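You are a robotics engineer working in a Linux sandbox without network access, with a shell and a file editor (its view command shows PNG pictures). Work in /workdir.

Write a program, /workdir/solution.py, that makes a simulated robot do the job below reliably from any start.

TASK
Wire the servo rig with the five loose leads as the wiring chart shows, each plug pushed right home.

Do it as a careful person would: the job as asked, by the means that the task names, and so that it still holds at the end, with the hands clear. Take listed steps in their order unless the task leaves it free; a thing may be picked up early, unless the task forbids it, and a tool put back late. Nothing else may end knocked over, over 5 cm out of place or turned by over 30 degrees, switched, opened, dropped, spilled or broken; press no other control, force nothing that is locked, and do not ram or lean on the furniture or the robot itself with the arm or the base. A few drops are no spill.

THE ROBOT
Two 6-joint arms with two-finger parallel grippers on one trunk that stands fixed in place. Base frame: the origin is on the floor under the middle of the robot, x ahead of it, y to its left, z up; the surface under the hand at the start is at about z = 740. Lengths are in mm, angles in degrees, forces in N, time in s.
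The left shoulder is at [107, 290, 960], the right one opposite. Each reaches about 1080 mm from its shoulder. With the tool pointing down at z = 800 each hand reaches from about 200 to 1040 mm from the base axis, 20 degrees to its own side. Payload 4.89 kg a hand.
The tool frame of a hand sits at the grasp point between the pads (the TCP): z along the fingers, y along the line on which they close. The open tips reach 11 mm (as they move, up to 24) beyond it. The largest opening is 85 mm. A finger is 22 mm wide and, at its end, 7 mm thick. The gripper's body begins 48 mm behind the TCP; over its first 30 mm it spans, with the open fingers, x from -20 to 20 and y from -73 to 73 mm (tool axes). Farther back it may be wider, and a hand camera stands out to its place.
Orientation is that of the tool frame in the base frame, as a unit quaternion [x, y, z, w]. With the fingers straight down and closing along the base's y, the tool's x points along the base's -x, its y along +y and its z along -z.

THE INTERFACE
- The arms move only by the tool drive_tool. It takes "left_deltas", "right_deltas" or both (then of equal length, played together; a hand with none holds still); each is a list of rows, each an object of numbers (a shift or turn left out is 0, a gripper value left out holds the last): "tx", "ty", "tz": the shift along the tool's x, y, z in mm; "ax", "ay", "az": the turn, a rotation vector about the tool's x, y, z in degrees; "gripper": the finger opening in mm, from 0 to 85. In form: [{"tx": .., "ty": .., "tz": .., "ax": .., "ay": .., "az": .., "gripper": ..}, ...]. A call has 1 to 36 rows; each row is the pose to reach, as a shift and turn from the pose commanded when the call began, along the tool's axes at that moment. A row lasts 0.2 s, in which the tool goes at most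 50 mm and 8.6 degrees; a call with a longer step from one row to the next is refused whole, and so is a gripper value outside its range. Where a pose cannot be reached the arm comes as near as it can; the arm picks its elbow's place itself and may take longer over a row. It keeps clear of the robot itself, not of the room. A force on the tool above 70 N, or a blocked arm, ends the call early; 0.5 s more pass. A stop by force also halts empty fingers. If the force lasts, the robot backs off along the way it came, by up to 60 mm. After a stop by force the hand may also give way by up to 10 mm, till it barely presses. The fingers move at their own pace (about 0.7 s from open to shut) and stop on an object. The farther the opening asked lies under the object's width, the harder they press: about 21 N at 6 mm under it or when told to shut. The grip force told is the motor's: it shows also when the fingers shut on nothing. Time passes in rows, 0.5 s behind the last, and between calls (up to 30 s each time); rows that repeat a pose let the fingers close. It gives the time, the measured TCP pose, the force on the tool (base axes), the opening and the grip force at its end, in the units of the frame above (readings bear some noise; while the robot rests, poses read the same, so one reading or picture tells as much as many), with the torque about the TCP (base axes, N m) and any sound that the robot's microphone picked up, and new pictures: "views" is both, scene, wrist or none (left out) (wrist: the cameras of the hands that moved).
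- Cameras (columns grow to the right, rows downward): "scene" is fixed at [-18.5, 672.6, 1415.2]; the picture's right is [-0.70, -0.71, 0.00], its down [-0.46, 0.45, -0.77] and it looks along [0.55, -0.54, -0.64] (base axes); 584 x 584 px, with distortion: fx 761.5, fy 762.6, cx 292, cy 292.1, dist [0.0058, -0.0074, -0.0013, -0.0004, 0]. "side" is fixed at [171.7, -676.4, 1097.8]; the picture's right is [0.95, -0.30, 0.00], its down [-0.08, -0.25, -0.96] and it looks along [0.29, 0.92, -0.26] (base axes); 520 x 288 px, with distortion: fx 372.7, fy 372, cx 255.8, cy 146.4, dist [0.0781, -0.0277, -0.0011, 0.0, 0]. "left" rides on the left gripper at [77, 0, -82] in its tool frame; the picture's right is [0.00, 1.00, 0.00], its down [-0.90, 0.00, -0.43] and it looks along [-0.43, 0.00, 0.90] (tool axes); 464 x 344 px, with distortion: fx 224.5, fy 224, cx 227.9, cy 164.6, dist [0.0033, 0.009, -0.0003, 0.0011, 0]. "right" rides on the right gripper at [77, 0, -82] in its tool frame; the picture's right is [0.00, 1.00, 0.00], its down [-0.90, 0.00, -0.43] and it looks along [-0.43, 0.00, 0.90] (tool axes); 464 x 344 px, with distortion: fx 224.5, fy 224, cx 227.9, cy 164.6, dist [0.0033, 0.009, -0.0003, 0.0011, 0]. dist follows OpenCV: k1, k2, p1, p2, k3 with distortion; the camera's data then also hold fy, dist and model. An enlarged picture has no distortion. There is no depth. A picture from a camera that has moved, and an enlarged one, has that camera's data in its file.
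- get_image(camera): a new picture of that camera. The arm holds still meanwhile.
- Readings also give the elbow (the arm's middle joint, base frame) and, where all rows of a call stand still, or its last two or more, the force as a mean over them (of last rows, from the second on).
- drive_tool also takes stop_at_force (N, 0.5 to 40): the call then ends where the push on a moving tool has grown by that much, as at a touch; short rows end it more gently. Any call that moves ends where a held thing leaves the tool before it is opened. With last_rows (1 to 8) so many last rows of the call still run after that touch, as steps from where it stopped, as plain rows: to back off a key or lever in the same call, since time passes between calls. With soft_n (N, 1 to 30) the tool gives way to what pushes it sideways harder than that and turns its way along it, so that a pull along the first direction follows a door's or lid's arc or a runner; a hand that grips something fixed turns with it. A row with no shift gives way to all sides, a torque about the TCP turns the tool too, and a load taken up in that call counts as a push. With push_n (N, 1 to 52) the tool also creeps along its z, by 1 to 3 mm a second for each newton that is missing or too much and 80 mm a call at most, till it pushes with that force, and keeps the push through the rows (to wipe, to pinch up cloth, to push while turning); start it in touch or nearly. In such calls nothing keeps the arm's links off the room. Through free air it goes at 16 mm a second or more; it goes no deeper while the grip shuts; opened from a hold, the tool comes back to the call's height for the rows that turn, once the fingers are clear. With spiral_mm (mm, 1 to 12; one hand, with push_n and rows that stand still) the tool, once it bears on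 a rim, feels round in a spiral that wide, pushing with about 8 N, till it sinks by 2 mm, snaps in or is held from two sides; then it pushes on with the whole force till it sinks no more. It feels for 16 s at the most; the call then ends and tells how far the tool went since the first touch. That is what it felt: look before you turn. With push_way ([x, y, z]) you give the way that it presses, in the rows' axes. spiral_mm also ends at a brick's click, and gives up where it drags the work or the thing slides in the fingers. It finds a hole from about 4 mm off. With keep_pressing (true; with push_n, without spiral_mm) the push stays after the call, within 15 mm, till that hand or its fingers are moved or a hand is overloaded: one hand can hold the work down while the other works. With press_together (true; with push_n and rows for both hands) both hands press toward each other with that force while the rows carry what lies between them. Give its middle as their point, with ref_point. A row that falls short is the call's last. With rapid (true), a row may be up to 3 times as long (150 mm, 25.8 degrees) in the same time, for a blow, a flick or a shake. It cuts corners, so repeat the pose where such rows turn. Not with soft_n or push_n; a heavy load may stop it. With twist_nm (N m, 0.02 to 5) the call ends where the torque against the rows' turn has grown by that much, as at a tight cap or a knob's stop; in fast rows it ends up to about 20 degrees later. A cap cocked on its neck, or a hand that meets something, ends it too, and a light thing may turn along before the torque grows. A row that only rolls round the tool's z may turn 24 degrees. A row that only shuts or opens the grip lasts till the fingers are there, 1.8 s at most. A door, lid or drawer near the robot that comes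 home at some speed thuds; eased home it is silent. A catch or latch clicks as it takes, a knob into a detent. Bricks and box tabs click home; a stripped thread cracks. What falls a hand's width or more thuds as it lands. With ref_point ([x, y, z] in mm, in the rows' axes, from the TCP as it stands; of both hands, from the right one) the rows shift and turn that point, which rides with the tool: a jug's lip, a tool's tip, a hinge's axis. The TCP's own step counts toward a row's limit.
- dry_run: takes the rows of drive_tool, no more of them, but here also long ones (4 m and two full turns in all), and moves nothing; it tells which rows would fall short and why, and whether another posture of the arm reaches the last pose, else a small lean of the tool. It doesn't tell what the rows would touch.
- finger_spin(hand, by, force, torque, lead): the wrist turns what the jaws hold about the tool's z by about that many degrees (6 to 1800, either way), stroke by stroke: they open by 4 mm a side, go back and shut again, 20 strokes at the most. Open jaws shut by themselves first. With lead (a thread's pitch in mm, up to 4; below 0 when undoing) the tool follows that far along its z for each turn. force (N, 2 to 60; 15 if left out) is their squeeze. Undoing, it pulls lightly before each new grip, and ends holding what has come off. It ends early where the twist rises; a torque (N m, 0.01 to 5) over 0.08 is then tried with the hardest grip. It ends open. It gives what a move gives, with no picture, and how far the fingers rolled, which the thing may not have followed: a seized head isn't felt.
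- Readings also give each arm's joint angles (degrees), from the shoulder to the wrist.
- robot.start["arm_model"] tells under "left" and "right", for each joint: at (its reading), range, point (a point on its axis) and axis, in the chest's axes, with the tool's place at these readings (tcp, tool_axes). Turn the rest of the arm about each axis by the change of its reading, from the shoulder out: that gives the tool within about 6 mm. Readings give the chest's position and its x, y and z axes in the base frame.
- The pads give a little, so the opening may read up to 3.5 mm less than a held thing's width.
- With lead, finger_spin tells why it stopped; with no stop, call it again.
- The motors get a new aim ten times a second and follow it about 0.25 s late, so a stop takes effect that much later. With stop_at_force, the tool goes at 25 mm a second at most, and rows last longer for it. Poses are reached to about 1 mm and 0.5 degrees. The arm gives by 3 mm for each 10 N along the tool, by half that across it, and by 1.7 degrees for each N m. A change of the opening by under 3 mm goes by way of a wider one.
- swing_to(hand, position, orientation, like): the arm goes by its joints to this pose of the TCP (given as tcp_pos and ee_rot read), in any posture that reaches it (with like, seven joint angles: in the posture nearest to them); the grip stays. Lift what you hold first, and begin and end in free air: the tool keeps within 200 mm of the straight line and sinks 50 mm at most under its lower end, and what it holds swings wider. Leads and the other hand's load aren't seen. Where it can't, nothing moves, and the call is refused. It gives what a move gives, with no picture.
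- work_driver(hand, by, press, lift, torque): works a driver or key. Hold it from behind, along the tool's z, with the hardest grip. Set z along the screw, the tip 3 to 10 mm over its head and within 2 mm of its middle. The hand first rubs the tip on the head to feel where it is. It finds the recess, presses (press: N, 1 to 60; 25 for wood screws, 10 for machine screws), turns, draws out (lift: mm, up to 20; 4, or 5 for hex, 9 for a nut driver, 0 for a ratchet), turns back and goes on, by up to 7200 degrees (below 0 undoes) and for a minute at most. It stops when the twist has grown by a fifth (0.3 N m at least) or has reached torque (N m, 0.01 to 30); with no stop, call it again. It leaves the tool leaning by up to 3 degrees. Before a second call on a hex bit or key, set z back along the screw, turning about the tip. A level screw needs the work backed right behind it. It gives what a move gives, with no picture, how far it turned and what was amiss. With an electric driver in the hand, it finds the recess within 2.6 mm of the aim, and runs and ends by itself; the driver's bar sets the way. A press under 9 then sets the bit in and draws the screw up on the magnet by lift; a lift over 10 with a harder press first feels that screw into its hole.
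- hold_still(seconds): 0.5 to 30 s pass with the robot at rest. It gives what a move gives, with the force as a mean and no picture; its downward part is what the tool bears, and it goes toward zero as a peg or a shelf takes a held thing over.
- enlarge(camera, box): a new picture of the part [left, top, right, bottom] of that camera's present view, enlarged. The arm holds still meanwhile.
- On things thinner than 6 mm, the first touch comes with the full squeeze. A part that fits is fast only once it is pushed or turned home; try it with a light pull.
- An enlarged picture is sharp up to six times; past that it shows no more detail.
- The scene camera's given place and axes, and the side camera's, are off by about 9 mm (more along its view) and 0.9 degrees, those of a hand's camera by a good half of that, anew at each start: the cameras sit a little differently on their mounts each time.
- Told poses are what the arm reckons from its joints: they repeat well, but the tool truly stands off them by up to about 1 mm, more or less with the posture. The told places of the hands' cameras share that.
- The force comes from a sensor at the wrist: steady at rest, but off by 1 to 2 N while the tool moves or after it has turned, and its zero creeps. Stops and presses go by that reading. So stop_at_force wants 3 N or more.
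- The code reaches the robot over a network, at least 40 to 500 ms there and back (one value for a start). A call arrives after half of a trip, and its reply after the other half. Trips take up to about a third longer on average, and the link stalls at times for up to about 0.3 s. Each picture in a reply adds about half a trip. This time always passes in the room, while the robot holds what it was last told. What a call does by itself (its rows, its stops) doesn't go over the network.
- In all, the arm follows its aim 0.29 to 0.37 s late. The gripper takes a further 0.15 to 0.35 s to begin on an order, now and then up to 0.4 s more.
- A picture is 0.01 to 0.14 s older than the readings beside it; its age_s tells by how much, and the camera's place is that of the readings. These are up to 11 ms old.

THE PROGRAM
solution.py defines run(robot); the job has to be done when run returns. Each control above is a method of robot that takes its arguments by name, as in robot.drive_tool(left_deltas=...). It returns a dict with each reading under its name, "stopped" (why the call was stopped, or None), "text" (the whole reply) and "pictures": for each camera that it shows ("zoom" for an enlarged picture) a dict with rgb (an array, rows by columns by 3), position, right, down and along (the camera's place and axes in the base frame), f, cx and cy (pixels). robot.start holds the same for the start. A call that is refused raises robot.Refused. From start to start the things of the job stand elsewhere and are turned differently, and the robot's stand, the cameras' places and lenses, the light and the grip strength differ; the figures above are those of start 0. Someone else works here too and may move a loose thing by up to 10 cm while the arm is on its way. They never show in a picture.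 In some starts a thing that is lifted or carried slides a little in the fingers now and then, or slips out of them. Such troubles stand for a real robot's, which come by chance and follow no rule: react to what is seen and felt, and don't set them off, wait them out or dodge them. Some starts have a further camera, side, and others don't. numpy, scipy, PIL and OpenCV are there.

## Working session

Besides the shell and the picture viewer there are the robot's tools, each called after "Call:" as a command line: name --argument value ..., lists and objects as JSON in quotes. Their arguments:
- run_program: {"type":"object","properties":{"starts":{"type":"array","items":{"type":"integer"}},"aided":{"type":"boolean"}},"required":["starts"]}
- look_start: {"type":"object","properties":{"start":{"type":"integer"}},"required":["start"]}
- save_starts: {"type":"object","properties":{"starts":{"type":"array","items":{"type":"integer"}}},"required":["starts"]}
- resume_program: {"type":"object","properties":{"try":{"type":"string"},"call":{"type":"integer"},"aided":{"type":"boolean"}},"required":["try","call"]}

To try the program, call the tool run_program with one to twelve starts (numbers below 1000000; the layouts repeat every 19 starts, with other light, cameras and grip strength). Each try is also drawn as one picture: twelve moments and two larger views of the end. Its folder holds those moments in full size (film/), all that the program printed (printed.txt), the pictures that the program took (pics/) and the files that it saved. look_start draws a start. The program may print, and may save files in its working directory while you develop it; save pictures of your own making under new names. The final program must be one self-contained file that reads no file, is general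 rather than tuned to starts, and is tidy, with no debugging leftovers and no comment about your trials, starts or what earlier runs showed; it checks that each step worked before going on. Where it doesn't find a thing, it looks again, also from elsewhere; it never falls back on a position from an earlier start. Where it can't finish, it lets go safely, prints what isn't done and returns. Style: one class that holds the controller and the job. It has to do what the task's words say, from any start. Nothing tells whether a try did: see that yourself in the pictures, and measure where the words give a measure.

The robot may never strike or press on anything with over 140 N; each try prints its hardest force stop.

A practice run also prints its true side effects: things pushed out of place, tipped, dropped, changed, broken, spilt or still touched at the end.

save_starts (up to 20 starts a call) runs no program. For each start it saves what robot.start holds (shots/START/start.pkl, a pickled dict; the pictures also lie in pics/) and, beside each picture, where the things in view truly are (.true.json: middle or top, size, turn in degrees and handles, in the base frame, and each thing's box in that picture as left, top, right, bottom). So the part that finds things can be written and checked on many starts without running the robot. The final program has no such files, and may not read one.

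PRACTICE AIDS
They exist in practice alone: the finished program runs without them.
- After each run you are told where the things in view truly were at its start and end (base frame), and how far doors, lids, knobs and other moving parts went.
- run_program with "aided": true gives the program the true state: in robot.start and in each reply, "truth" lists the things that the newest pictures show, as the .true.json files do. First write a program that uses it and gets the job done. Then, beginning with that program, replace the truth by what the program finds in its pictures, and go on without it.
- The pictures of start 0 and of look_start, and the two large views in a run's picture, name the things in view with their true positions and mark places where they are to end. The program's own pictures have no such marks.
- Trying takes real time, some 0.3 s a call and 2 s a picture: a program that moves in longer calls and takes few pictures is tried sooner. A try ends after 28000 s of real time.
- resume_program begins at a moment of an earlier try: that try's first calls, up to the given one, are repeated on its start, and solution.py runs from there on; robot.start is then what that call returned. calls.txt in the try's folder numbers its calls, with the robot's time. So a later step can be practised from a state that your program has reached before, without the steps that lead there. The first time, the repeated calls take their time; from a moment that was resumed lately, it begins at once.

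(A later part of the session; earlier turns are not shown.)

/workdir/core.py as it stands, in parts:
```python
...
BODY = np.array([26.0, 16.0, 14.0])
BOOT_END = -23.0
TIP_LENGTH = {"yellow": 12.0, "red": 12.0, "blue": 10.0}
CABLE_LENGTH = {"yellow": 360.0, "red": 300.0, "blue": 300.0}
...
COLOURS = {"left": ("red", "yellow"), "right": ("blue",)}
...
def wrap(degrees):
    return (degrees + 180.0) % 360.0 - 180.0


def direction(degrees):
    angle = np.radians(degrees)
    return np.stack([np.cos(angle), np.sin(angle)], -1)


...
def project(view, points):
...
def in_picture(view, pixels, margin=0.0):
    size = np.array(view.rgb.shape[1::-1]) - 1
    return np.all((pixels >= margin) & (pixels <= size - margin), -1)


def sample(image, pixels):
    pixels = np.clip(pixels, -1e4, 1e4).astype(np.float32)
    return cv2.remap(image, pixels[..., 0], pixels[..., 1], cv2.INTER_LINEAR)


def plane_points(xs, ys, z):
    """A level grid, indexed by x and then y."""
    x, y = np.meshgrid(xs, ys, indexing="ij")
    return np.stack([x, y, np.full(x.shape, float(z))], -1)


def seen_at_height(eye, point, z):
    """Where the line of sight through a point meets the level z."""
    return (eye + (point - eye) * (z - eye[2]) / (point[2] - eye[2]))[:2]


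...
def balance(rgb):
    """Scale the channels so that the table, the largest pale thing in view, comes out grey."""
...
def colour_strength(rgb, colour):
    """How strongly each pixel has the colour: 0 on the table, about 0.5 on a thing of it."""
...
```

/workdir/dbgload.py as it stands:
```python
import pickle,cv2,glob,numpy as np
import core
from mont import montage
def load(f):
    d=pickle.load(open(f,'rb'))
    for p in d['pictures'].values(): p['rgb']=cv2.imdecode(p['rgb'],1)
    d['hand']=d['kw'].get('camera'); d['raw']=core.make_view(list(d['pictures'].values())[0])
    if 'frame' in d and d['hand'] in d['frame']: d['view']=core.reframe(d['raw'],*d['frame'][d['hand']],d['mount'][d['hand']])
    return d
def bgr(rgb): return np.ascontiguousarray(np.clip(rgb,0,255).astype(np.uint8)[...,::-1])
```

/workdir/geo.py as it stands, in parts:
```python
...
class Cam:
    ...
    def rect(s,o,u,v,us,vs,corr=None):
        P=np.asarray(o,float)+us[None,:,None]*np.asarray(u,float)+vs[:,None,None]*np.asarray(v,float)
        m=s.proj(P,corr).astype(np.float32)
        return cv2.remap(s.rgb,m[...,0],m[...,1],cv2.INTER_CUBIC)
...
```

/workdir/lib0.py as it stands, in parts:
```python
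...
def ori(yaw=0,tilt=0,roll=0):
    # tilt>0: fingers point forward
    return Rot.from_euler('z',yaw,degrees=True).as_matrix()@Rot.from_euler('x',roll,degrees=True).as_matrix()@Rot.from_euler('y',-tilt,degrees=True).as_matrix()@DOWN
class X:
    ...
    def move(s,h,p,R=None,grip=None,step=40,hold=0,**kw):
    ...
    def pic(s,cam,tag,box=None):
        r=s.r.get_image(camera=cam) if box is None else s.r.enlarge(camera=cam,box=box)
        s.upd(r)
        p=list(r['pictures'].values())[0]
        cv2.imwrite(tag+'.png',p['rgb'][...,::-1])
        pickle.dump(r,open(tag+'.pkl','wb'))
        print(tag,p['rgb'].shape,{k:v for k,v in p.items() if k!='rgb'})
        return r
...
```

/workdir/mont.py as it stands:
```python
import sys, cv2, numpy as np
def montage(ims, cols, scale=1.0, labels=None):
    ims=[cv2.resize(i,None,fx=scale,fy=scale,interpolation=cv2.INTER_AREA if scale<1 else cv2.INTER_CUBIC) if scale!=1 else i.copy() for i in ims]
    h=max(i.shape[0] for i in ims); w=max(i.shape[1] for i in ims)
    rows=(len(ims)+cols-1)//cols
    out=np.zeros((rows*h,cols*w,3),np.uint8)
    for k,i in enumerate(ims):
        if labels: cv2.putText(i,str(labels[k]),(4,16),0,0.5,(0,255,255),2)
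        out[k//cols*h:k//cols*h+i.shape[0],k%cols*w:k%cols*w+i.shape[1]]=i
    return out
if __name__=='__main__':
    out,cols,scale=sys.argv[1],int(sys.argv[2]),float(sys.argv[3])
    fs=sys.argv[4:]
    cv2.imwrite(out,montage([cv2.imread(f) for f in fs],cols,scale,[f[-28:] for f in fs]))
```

View /workdir/v/a.png

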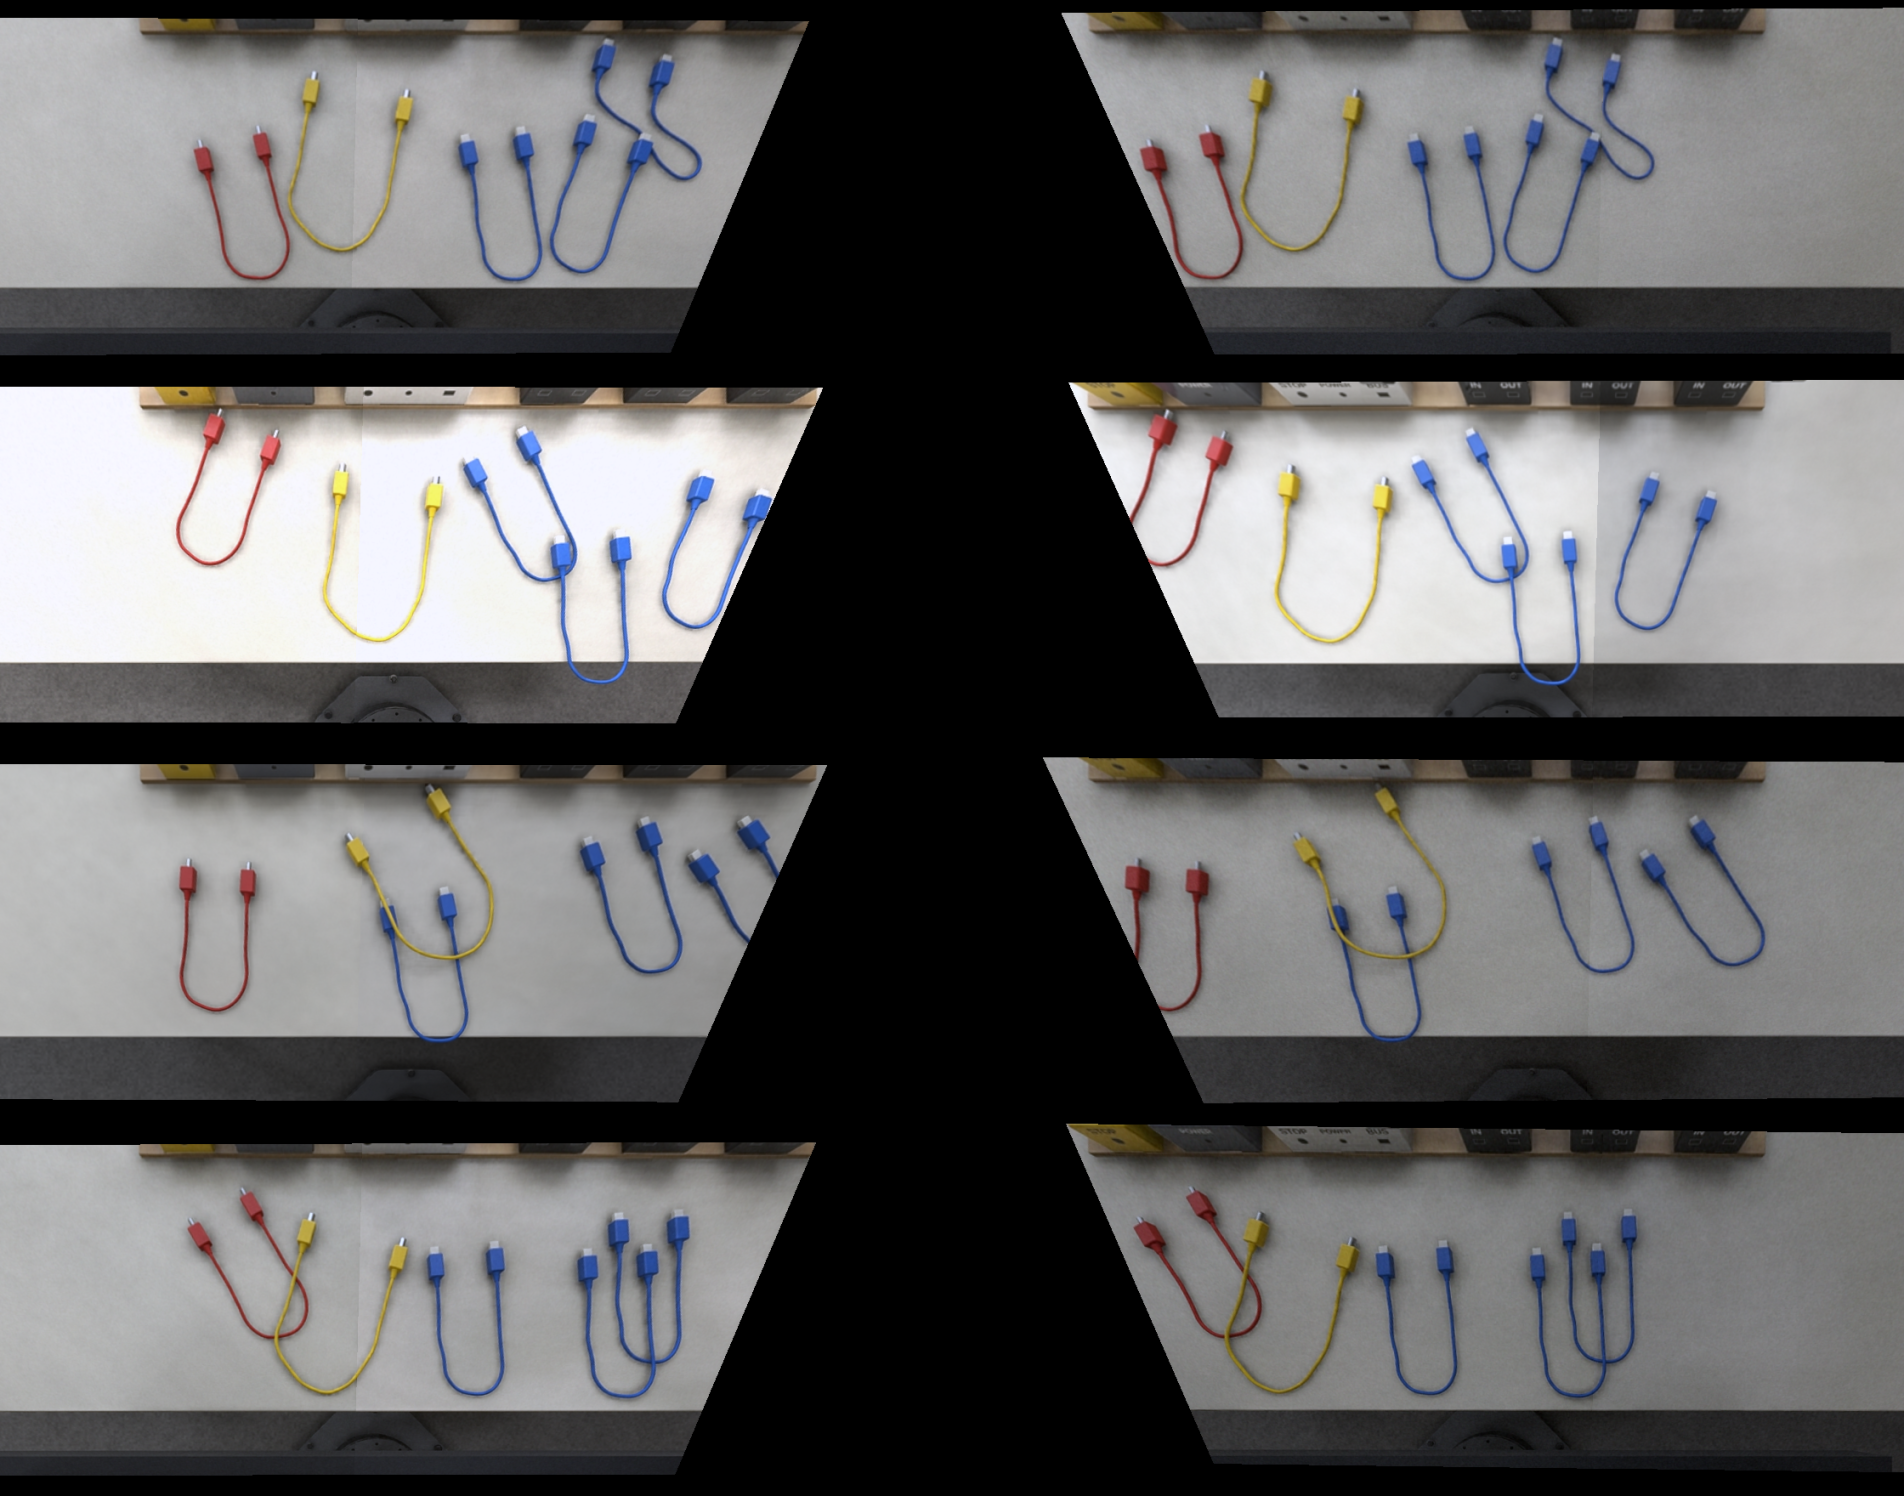

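```bash
cd /workdir; cat > src/20_leads.py <<'E'


# ---------------------------------------------------------------- finding plugs

def top_view(views, xs, ys, z):
    """Views from one place joined into a picture of the level z (rows: x, columns: y)."""
    points, step, eye = plane_points(xs, ys, z), xs[1] - xs[0], views[0].place
    rgb = np.zeros(points.shape, np.float32)
    for view in views:
        pixels = project(view, points)
        inside = in_picture(view, pixels)
        rgb[inside] = sample(balance(view.rgb), pixels)[inside]
    return SimpleNamespace(
        rgb=rgb, place=eye, axes=np.array([[0.0, 1, 0], [1, 0, 0], [0, 0, -1]]), dist=None,
        focal=np.full(2, (eye[2] - z) / step), centre=(eye[1::-1] - [ys[0], xs[0]]) / step,
        xs=xs, ys=ys, z=z)


def colour_mask(rgb, colour):
    """0 off the colour and 1 on it, with soft edges."""
    return np.clip((colour_strength(rgb, colour) - 0.1) / 0.2, 0, 1)


def map_value(image, top, points):
    """A top view's image at points (x, y) of its level."""
    step = top.xs[1] - top.xs[0]
    cells = (np.asarray(points) - [top.xs[0], top.ys[0]]) / step
    return ndimage.map_coordinates(image, np.moveaxis(cells, -1, 0), order=1)


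def outline_distance(view, pixels, place, axes):
    """Signed distance (mm) of pixels from the outline of a plug's body and boot."""
    rounding = 1.5
    corners = np.array(list(itertools.product((-1, 1), repeat=3))) * (BODY / 2 - rounding)
    spine = np.array([[-13.0, 0, 0], [BOOT_END + 0.5, 0, 0], [BOOT_END - 5, 0, 0]])
    points = place + np.vstack([corners, spine]) @ axes.T
    image = project(view, points)
    scale = view.focal.mean() / ((points - view.place) @ view.axes[:, 2])

    def from_segment(a, b):
        share = np.clip((pixels - a) @ (b - a) / max((b - a) @ (b - a), 1e-9), 0, 1)
        return np.linalg.norm(pixels - a - share[:, None] * (b - a), axis=1), share

    hull = image[cv2.convexHull(image[:8].astype(np.float32), returnPoints=False).ravel()]
    edges = list(zip(hull, np.roll(hull, -1, 0)))
    inside = np.all([(pixels - a) @ [a[1] - b[1], b[0] - a[0]] >= 0 for a, b in edges], 0)
    body = np.min([from_segment(a, b)[0] for a, b in edges], 0) * np.where(inside, -1, 1)
    boot, share = from_segment(image[8], image[9])
    cable, _ = from_segment(image[9], image[10])
    return np.min([body / scale[:8].mean() - rounding, cable / scale[10] - 1.8,
                   boot / scale[8:10].mean() - (4.0 - 1.5 * share) + 0.7 * (share >= 1)], 0)


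def plug_axes(heading, pitch=0.0):
    return turn("z", heading) @ turn("y", pitch)


def fit_plug(view, mask, guess, spread):
    """Fit a plug's outline to a colour mask.

    The pose is x, y, z, heading and pitch; spread says how far each may be off (0: it is known).
    Gives the pose and the share of the outline's inside that has the colour.
    """
    guess, spread = np.array(guess, float), np.array(spread, float)
    free, pose = spread > 0, guess.copy()
    pixel = ((guess[:3] - view.place) @ view.axes[:, 2]) / view.focal.mean()

    def distance(pixels, values):
        pose[free] = values
        return outline_distance(view, pixels, pose[:3], plug_axes(*pose[3:]))

    def around(blur):
        stride, radius = max(1, int(blur / pixel)), int(42 / pixel)
        middle = project(view, pose[:3]).astype(int)
        grid = np.mgrid[-radius:radius:stride, -radius:radius:stride].reshape(2, -1).T + middle
        grid = grid[in_picture(view, grid)]
        return grid, distance(grid, pose[free]), mask[grid[:, 1], grid[:, 0]]

    for blur in (1.5, max(0.3, 0.7 * pixel)):
        grid, outside, seen = around(blur)
        band = abs(outside) < 5 * blur
        if band.sum() < 30:
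            return guess, 0.0
        grid, seen = grid[band], seen[band]
        weight = 40 / np.sqrt(len(seen))

        def misses(values):
            drawn = 0.5 - 0.5 * np.tanh(distance(grid, values) / blur)
            return np.r_[weight * (drawn - seen), 0.3 * (values - guess[free]) / spread[free]]

        pose[free] = least_squares(misses, pose[free], x_scale=spread[free], method="lm",
                                   xtol=1e-5, ftol=1e-4, max_nfev=80).x
    _, outside, seen = around(1.0)
    return pose, float(seen[outside < -0.5].mean()) if (outside < -0.5).any() else 0.0


def plug_template(heading):
    """Weights that respond to a plug's body and boot, and not to cables."""
    x, y = np.mgrid[-30:31, -30:31]
    cos, sin = direction(heading)
    along, across = x * cos + y * sin, abs(y * cos - x * sin)
    body = (abs(along) <= 12) & (across <= 7)
    boot = (along < -15) & (along > -29) & (across <= 2)
    shoulders = (along < -19) & (along > -27) & (across > 6) & (across < 11)
    front = (along > 17) & (along < 24) & (across < 8)
    sides = (abs(along) <= 12) & (across > 11) & (across < 16)
    parts = ((body, 0.8), (boot, 0.2), (shoulders, -0.1), (front, -0.2), (sides, -0.25))
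    return sum(part * weight / part.sum() for part, weight in parts).astype(np.float32)


def find_plugs(top, mask, count):
    """Poses of up to count plugs that lie on the table, in a top view of 1 mm a pixel."""
    headings = np.arange(-180, 180, 10)
    responses = np.array([cv2.filter2D(mask, -1, plug_template(h)) for h in headings])
    best, x, y = responses.max(0), *np.meshgrid(top.xs, top.ys, indexing="ij")
    plugs = []
    while len(plugs) < count and best.max() > 0.5:
        row, column = np.unravel_index(best.argmax(), best.shape)
        guess = [top.xs[row], top.ys[column], BODY[2] / 2,
                 headings[responses[:, row, column].argmax()], 0]
        pose, cover = fit_plug(top, mask, guess, (3, 3, 0, 10, 0))
        best[np.hypot(x - guess[0], y - guess[1]) < 14] = 0
        if cover > 0.55 and all(np.linalg.norm(pose[:2] - p[:2]) > 13 for p in plugs):
            plugs.append(pose)
    return plugs


# ---------------------------------------------------------------- tracing cables

TRACE_STEP = 4.0


def boot_end(top, pose):
    """Where a plug's cable begins in a top view."""
    return seen_at_height(top.place, pose[:3] + plug_axes(*pose[3:]) @ [BOOT_END, 0, 0], top.z)


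def follow_cable(top, toll, start, ends, length):
    """The likeliest course of a cable of about this length from one plug to each of some others.

    A beam search that pays toll for every step off the cable's colour, and also for bending.
    Gives (cost, points, total turn) for each end that was reached, by the end's index.
    """
    bends = np.arange(-25.0, 26.0, 5.0)
    places, headings = boot_end(top, start)[None], np.array([start[3] + 180.0])
    costs, trail, courses = np.zeros(1), [], {}
    goals = [boot_end(top, end) for end in ends]
    for count in range(1, int(1.15 * length / TRACE_STEP)):
        parents = np.repeat(np.arange(len(costs)), len(bends))
        bend = np.tile(bends, len(costs))
        headings = headings[parents] + bend
        steps = TRACE_STEP * direction(headings)
        places = places[parents] + steps
        costs = costs[parents] + (bend / 16) ** 2 + 2 + sum(
            map_value(toll - 1, top, places - share * steps) for share in (0, 0.5))
        order = np.argsort(costs)[:12000]
        cells = np.round(np.c_[places / 1.5, headings / 10][order]) @ [1e6, 1e3, 1]
        keep = order[np.sort(np.unique(cells, return_index=True)[1])[:1200]]
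        places, headings, costs = places[keep], headings[keep], costs[keep]
        trail.append((places, parents[keep]))
        shortfall = (count * TRACE_STEP - length) / 7.0
        if count * TRACE_STEP < 0.8 * length:
            continue
        for index, (goal, end) in enumerate(zip(goals, ends)):
            gap, kink = np.linalg.norm(places - goal, axis=1), wrap(end[3] - headings)
            total = costs + (gap / 2.5) ** 2 + (kink / 20) ** 2 + shortfall ** 2
            state = int(total.argmin())
            if gap[state] < 12 and total[state] < courses.get(index, [np.inf])[0]:
                cost, whole_turn = total[state], headings[state] + kink[state] - start[3] - 180
                points = []
                for earlier, links in reversed(trail):
                    points.append(earlier[state])
                    state = links[state]
                courses[index] = (cost, np.array([boot_end(top, start)] + points[::-1]), whole_turn)
    return courses


def pairings(items):
    """All ways to split the items into pairs."""
    if not items:
        yield []
    for partner in items[1:]:
        for rest in pairings([item for item in items[1:] if item != partner]):
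            yield [(items[0], partner)] + rest


def trace_leads(top, masks, colour, plugs):
    """Join the plugs of one colour in pairs by their cables; gives the leads and how sure it is."""
    ridge = cv2.GaussianBlur(np.maximum(colour_strength(top.rgb, colour), 0), (0, 0), 1.0)
    level = np.maximum(ndimage.maximum_filter(ridge, 7), 0.15)
    hidden = np.max([mask for other, mask in masks.items() if other != colour], 0)
    toll = np.clip(1 - ridge / level, 0, 1) * (1 - 0.6 * hidden)
    courses = {}
    for a in range(len(plugs) - 1):
        found = follow_cable(top, toll, plugs[a].pose, [p.pose for p in plugs[a + 1:]],
                             CABLE_LENGTH[colour])
        courses.update({(a, a + 1 + k): course for k, course in found.items()})

    def cost(pairs):
        if not all(pair in courses for pair in pairs):
            return np.inf
        shared = sum((np.linalg.norm(courses[p][1][:, None] - courses[q][1], axis=2).min(1) < 2.6)
                     .sum() for p, q in itertools.combinations(pairs, 2))
        return sum(courses[pair][0] for pair in pairs) + 1.5 * shared

    ranked = sorted((cost(pairs), pairs) for pairs in pairings(list(range(len(plugs)))))
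    if not np.isfinite(ranked[0][0]):
        return [], 0.0
    leads = []
    for a, b in ranked[0][1]:
        cost, points, whole_turn = courses[a, b]
        leads.append(SimpleNamespace(colour=colour, ends=[plugs[a], plugs[b]], course=points,
                                     turn=whole_turn, cost=cost))
    return leads, ranked[1][0] - ranked[0][0] if len(ranked) > 1 else np.inf
E
cat src/*.py > core.py
cat > t2.py <<'E'
from dbgload import *
from core import *
import sys,time
np.set_printoptions(suppress=True,precision=1)
ims=[]
for d in sys.argv[1:]:
    fs=sorted(glob.glob(d+'/p*_survey.pkl'))
    for k in (0,2):
        ds=[load(f) for f in fs[k:k+2]]; h=ds[0]['hand']
        t=time.time()
        top=top_view([x['view'] for x in ds],np.arange(-400,30.),np.arange(-560,560.),4.0)
        masks={c:colour_mask(top.rgb,c)*(top.xs[:,None]<-2) for c in TIP_LENGTH}
        im=bgr(top.rgb)
        o,A=ds[0]['frame'][h]
        truth=[t for x in ds for t in x.get('truth',[])]
        for c in COLOURS[h]:
            P=[SimpleNamespace(pose=p) for p in find_plugs(top,masks[c].astype(np.float32),6 if c=='blue' else 2)]
            t1=time.time()-t
            err=[]
            for p in P:
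                w=o+A@p.pose[:3]; T=min((t for t in truth if t['name']==c+' plug'),key=lambda t:np.linalg.norm(w-t['centre']))
                err.append(np.r_[(w-T['centre'])[:2],wrap(p.pose[3]-T['yaw']-90)])
                a=project(top,p.pose[:3]); b=project(top,p.pose[:3]+np.r_[20*direction(p.pose[3]),0]); cv2.line(im,tuple(a.astype(int)),tuple(b.astype(int)),(0,255,0),1)
            leads,m=trace_leads(top,masks,c,P)
            print(d[-8:],c,len(P),'err',abs(np.array(err)).max(0),'margin',round(m,1),[(round(l.cost,1),4*len(l.course)-4,round(l.turn)) for l in leads],round(t1,1),round(time.time()-t,1))
            for l,col in zip(leads,[(255,255,255),(0,255,255),(255,0,255)]):
                cv2.polylines(im,[(l.course[:,::-1]-[top.ys[0],top.xs[0]]).round().astype(np.int32)],False,col,1)
        ims.append(im[::-1,::-1][:, 0:760] if h=='left' else im[::-1,::-1][:,360:])
cv2.imwrite('v/a.png',montage(ims,2))
E
python3 t2.py runs/006_start{1,3,10,12}
```

```text
6_start1 red 2 err [1.9 0.2 0.2] margin inf [(np.float64(15.4), 300, 180)] 1.4 1.8
6_start1 yellow 2 err [0.8 0.9 0.3] margin inf [(np.float64(15.7), 364, 180)] 3.0 3.5
6_start1 blue 6 err [1.6 1.3 1. ] margin 26.4 [(np.float64(15.5), 300, -179), (np.float64(28.7), 300, 179), (np.float64(14.9), 300, 175)] 1.6 3.5
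6_start3 red 2 err [1.7 1.  0.2] margin inf [(np.float64(14.7), 300, -180)] 1.4 1.9
6_start3 yellow 2 err [0.8 1.1 0.7] margin inf [(np.float64(14.6), 364, 181)] 3.0 3.6
6_start3 blue 6 err [0.9 2.6 0.9] margin inf [(np.float64(14.3), 300, -180), (np.float64(14.4), 304, 181), (np.float64(12.4), 300, -181)] 1.7 3.6
_start10 red 2 err [0.8 0.8 0.5] margin inf [(np.float64(14.4), 300, 180)] 1.2 1.6
_start10 yellow 2 err [0.7 1.4 1.2] margin inf [(np.float64(14.9), 356, 179)] 2.6 3.0
_start10 blue 6 err [2.3 1.2 2.4] margin inf [(np.float64(15.5), 300, 179), (np.float64(17.9), 300, -183), (np.float64(15.2), 300, 179)] 2.7 4.9
_start12 red 2 err [1.5 0.6 0.4] margin inf [(np.float64(21.8), 300, 180)] 1.4 1.8
_start12 yellow 2 err [2.7 1.  0.6] margin inf [(np.float64(13.8), 364, -180)] 2.9 3.4
_start12 blue 6 err [1.6 1.1 0.9] margin inf [(np.float64(14.2), 304, -180), (np.float64(15.2), 304, -180), (np.float64(14.4), 300, -180)] 1.6 3.6
```

View /workdir/v/a.png

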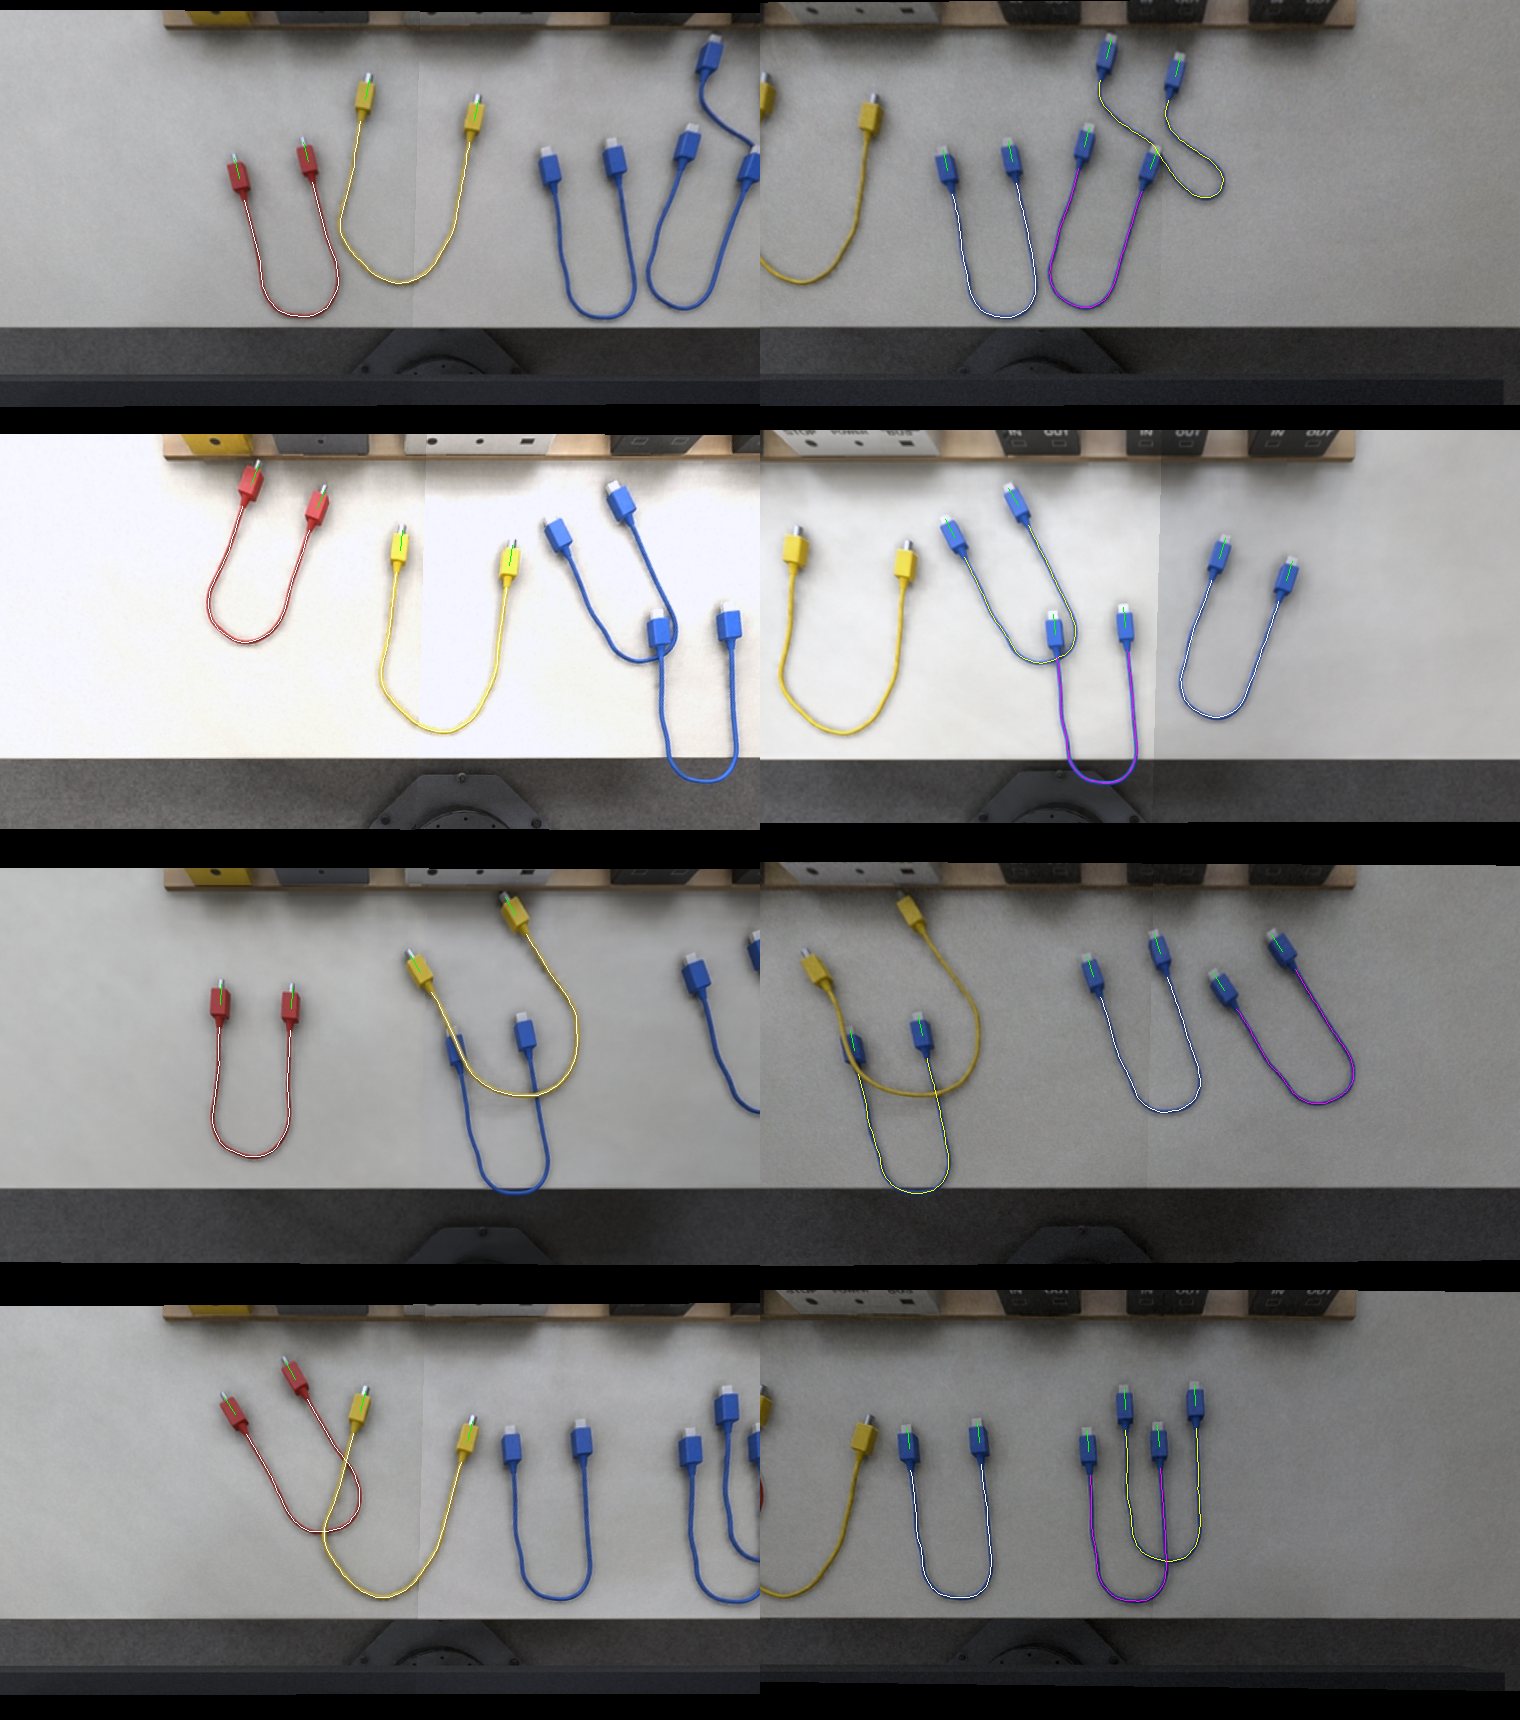

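```bash
cd /workdir; cat lib0.py > solution.py; cat >> solution.py <<'E'
def run(robot):
    x=X(robot)
    x.move('right',[450,-50,950],ori(90),28,hold=3)
    x.move('left',[450,330,1000],ori(-90,0),85)
    x.move('left',[450,200,1020],ori(-90,60),85,hold=2)
    x.pic('left','a0',[150,70,310,190])
    x.move('right',[450,-50,950],ori(0),28,hold=3)
    x.pic('left','a1',[150,70,310,190])
E
```

```text
(no output)
```

Call:
run_program --starts '[3]' --aided true

```text
start 3: the program ran to its end; ended at 13 s after 6 calls; force stops 0; side effects: none; picture: runs/007_start3/film.png
truly, at the start (base frame, mm): yellow lead middle [354.0, 120.0, 743.0]; yellow plug middle [468.0, 160.0, 747.0], turned -98.0 degrees; yellow plug middle [453.0, 51.0, 747.0], turned -98.0 degrees; red lead middle [433.0, 308.0, 743.0]; red plug middle [533.0, 307.0, 747.0], turned -110.0 degrees; red plug middle [509.0, 242.0, 747.0], turned -110.0 degrees; blue lead middle [413.0, -70.0, 743.0]; blue plug middle [481.0, 3.0, 747.0], turned -63.0 degrees; blue plug middle [512.0, -60.0, 747.0], turned -63.0 degrees; blue lead middle [295.0, -141.0, 743.0]; blue plug middle [384.0, -97.0, 747.0], turned -85.0 degrees; blue plug middle [391.0, -167.0, 747.0], turned -85.0 degrees; blue lead middle [361.0, -263.0, 743.0]; blue plug middle [461.0, -259.0, 747.0], turned -108.0 degrees; blue plug middle [439.0, -326.0, 747.0], turned -108.0 degrees; rig stop button middle [598.0, 335.0, 813.0], slid to -0.0 (shut 0.0, open 5.0)
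truly, at the end (base frame, mm): yellow lead middle [354.0, 120.0, 743.0]; yellow plug middle [468.0, 160.0, 747.0], turned -98.0 degrees; yellow plug middle [453.0, 51.0, 747.0], turned -98.0 degrees; red lead middle [433.0, 308.0, 743.0]; red plug middle [533.0, 307.0, 747.0], turned -110.0 degrees; red plug middle [509.0, 242.0, 747.0], turned -110.0 degrees; blue lead middle [413.0, -70.0, 743.0]; blue plug middle [481.0, 3.0, 747.0], turned -63.0 degrees; blue plug middle [512.0, -60.0, 747.0], turned -63.0 degrees; blue lead middle [295.0, -141.0, 743.0]; blue plug middle [384.0, -97.0, 747.0], turned -85.0 degrees; blue plug middle [391.0, -167.0, 747.0], turned -85.0 degrees; blue lead middle [361.0, -263.0, 743.0]; blue plug middle [461.0, -259.0, 747.0], turned -108.0 degrees; blue plug middle [439.0, -326.0, 747.0], turned -108.0 degrees; rig stop button middle [598.0, 335.0, 813.0], slid to -0.0 (shut 0.0, open 5.0)
truly, parts that move: rig stop button slides from 0 (shut) to 5 (open) mm: -0 at the start, -0 to -0 on the way, -0 at the end
a0 (348, 464, 3) {'position': array([450.5, 308.4, 993. ]), 'right': array([1.    , 0.0017, 0.0029]), 'down': array([-0.0027, -0.0809,  0.9968]), 'along': array([ 0.0019, -0.9968, -0.0809]), 'f': 650.4, 'cx': 226.1, 'cy': 274.2, 'age_s': 0.043}
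a1 (348, 464, 3) {'position': array([450.5, 308.3, 993. ]), 'right': array([1.    , 0.0016, 0.0027]), 'down': array([-0.0026, -0.081 ,  0.9968]), 'along': array([ 0.0018, -0.9968, -0.081 ]), 'f': 650.4, 'cx': 226.1, 'cy': 274.2, 'age_s': 0.017}
```

```bash
cd /workdir; python3 - <<'E'
from geo import *
ims=[]
d=sorted(glob.glob('runs/*'))[-1]
for n in 'a0','a1':
    c,r=load(f'{d}/{n}.pkl'); p=np.array(r['right_tcp_pos'])
    im=c.rect(p,[-1,0,0],[0,0,-1],np.arange(-110,110,0.25),np.arange(-130,40,0.25))[...,::-1].copy()
    im=(255*(im/255.)**0.6).astype(np.uint8)
    for k in range(0,880,40): cv2.line(im,(k,660),(k,680),(0,255,0)); cv2.putText(im,str(k//4-110),(k,655),0,0.35,(0,255,0))
    for k in range(0,680,40): cv2.line(im,(0,k),(20,k),(0,255,0)); cv2.putText(im,str(130-k//4),(22,k),0,0.35,(0,255,0))
    ims.append(im)
cv2.imwrite('v/a.png',montage(ims,2))
E
```

```text
Traceback (most recent call last):
  File "<stdin>", line 5, in <module>
KeyError: 'right_tcp_pos'
```

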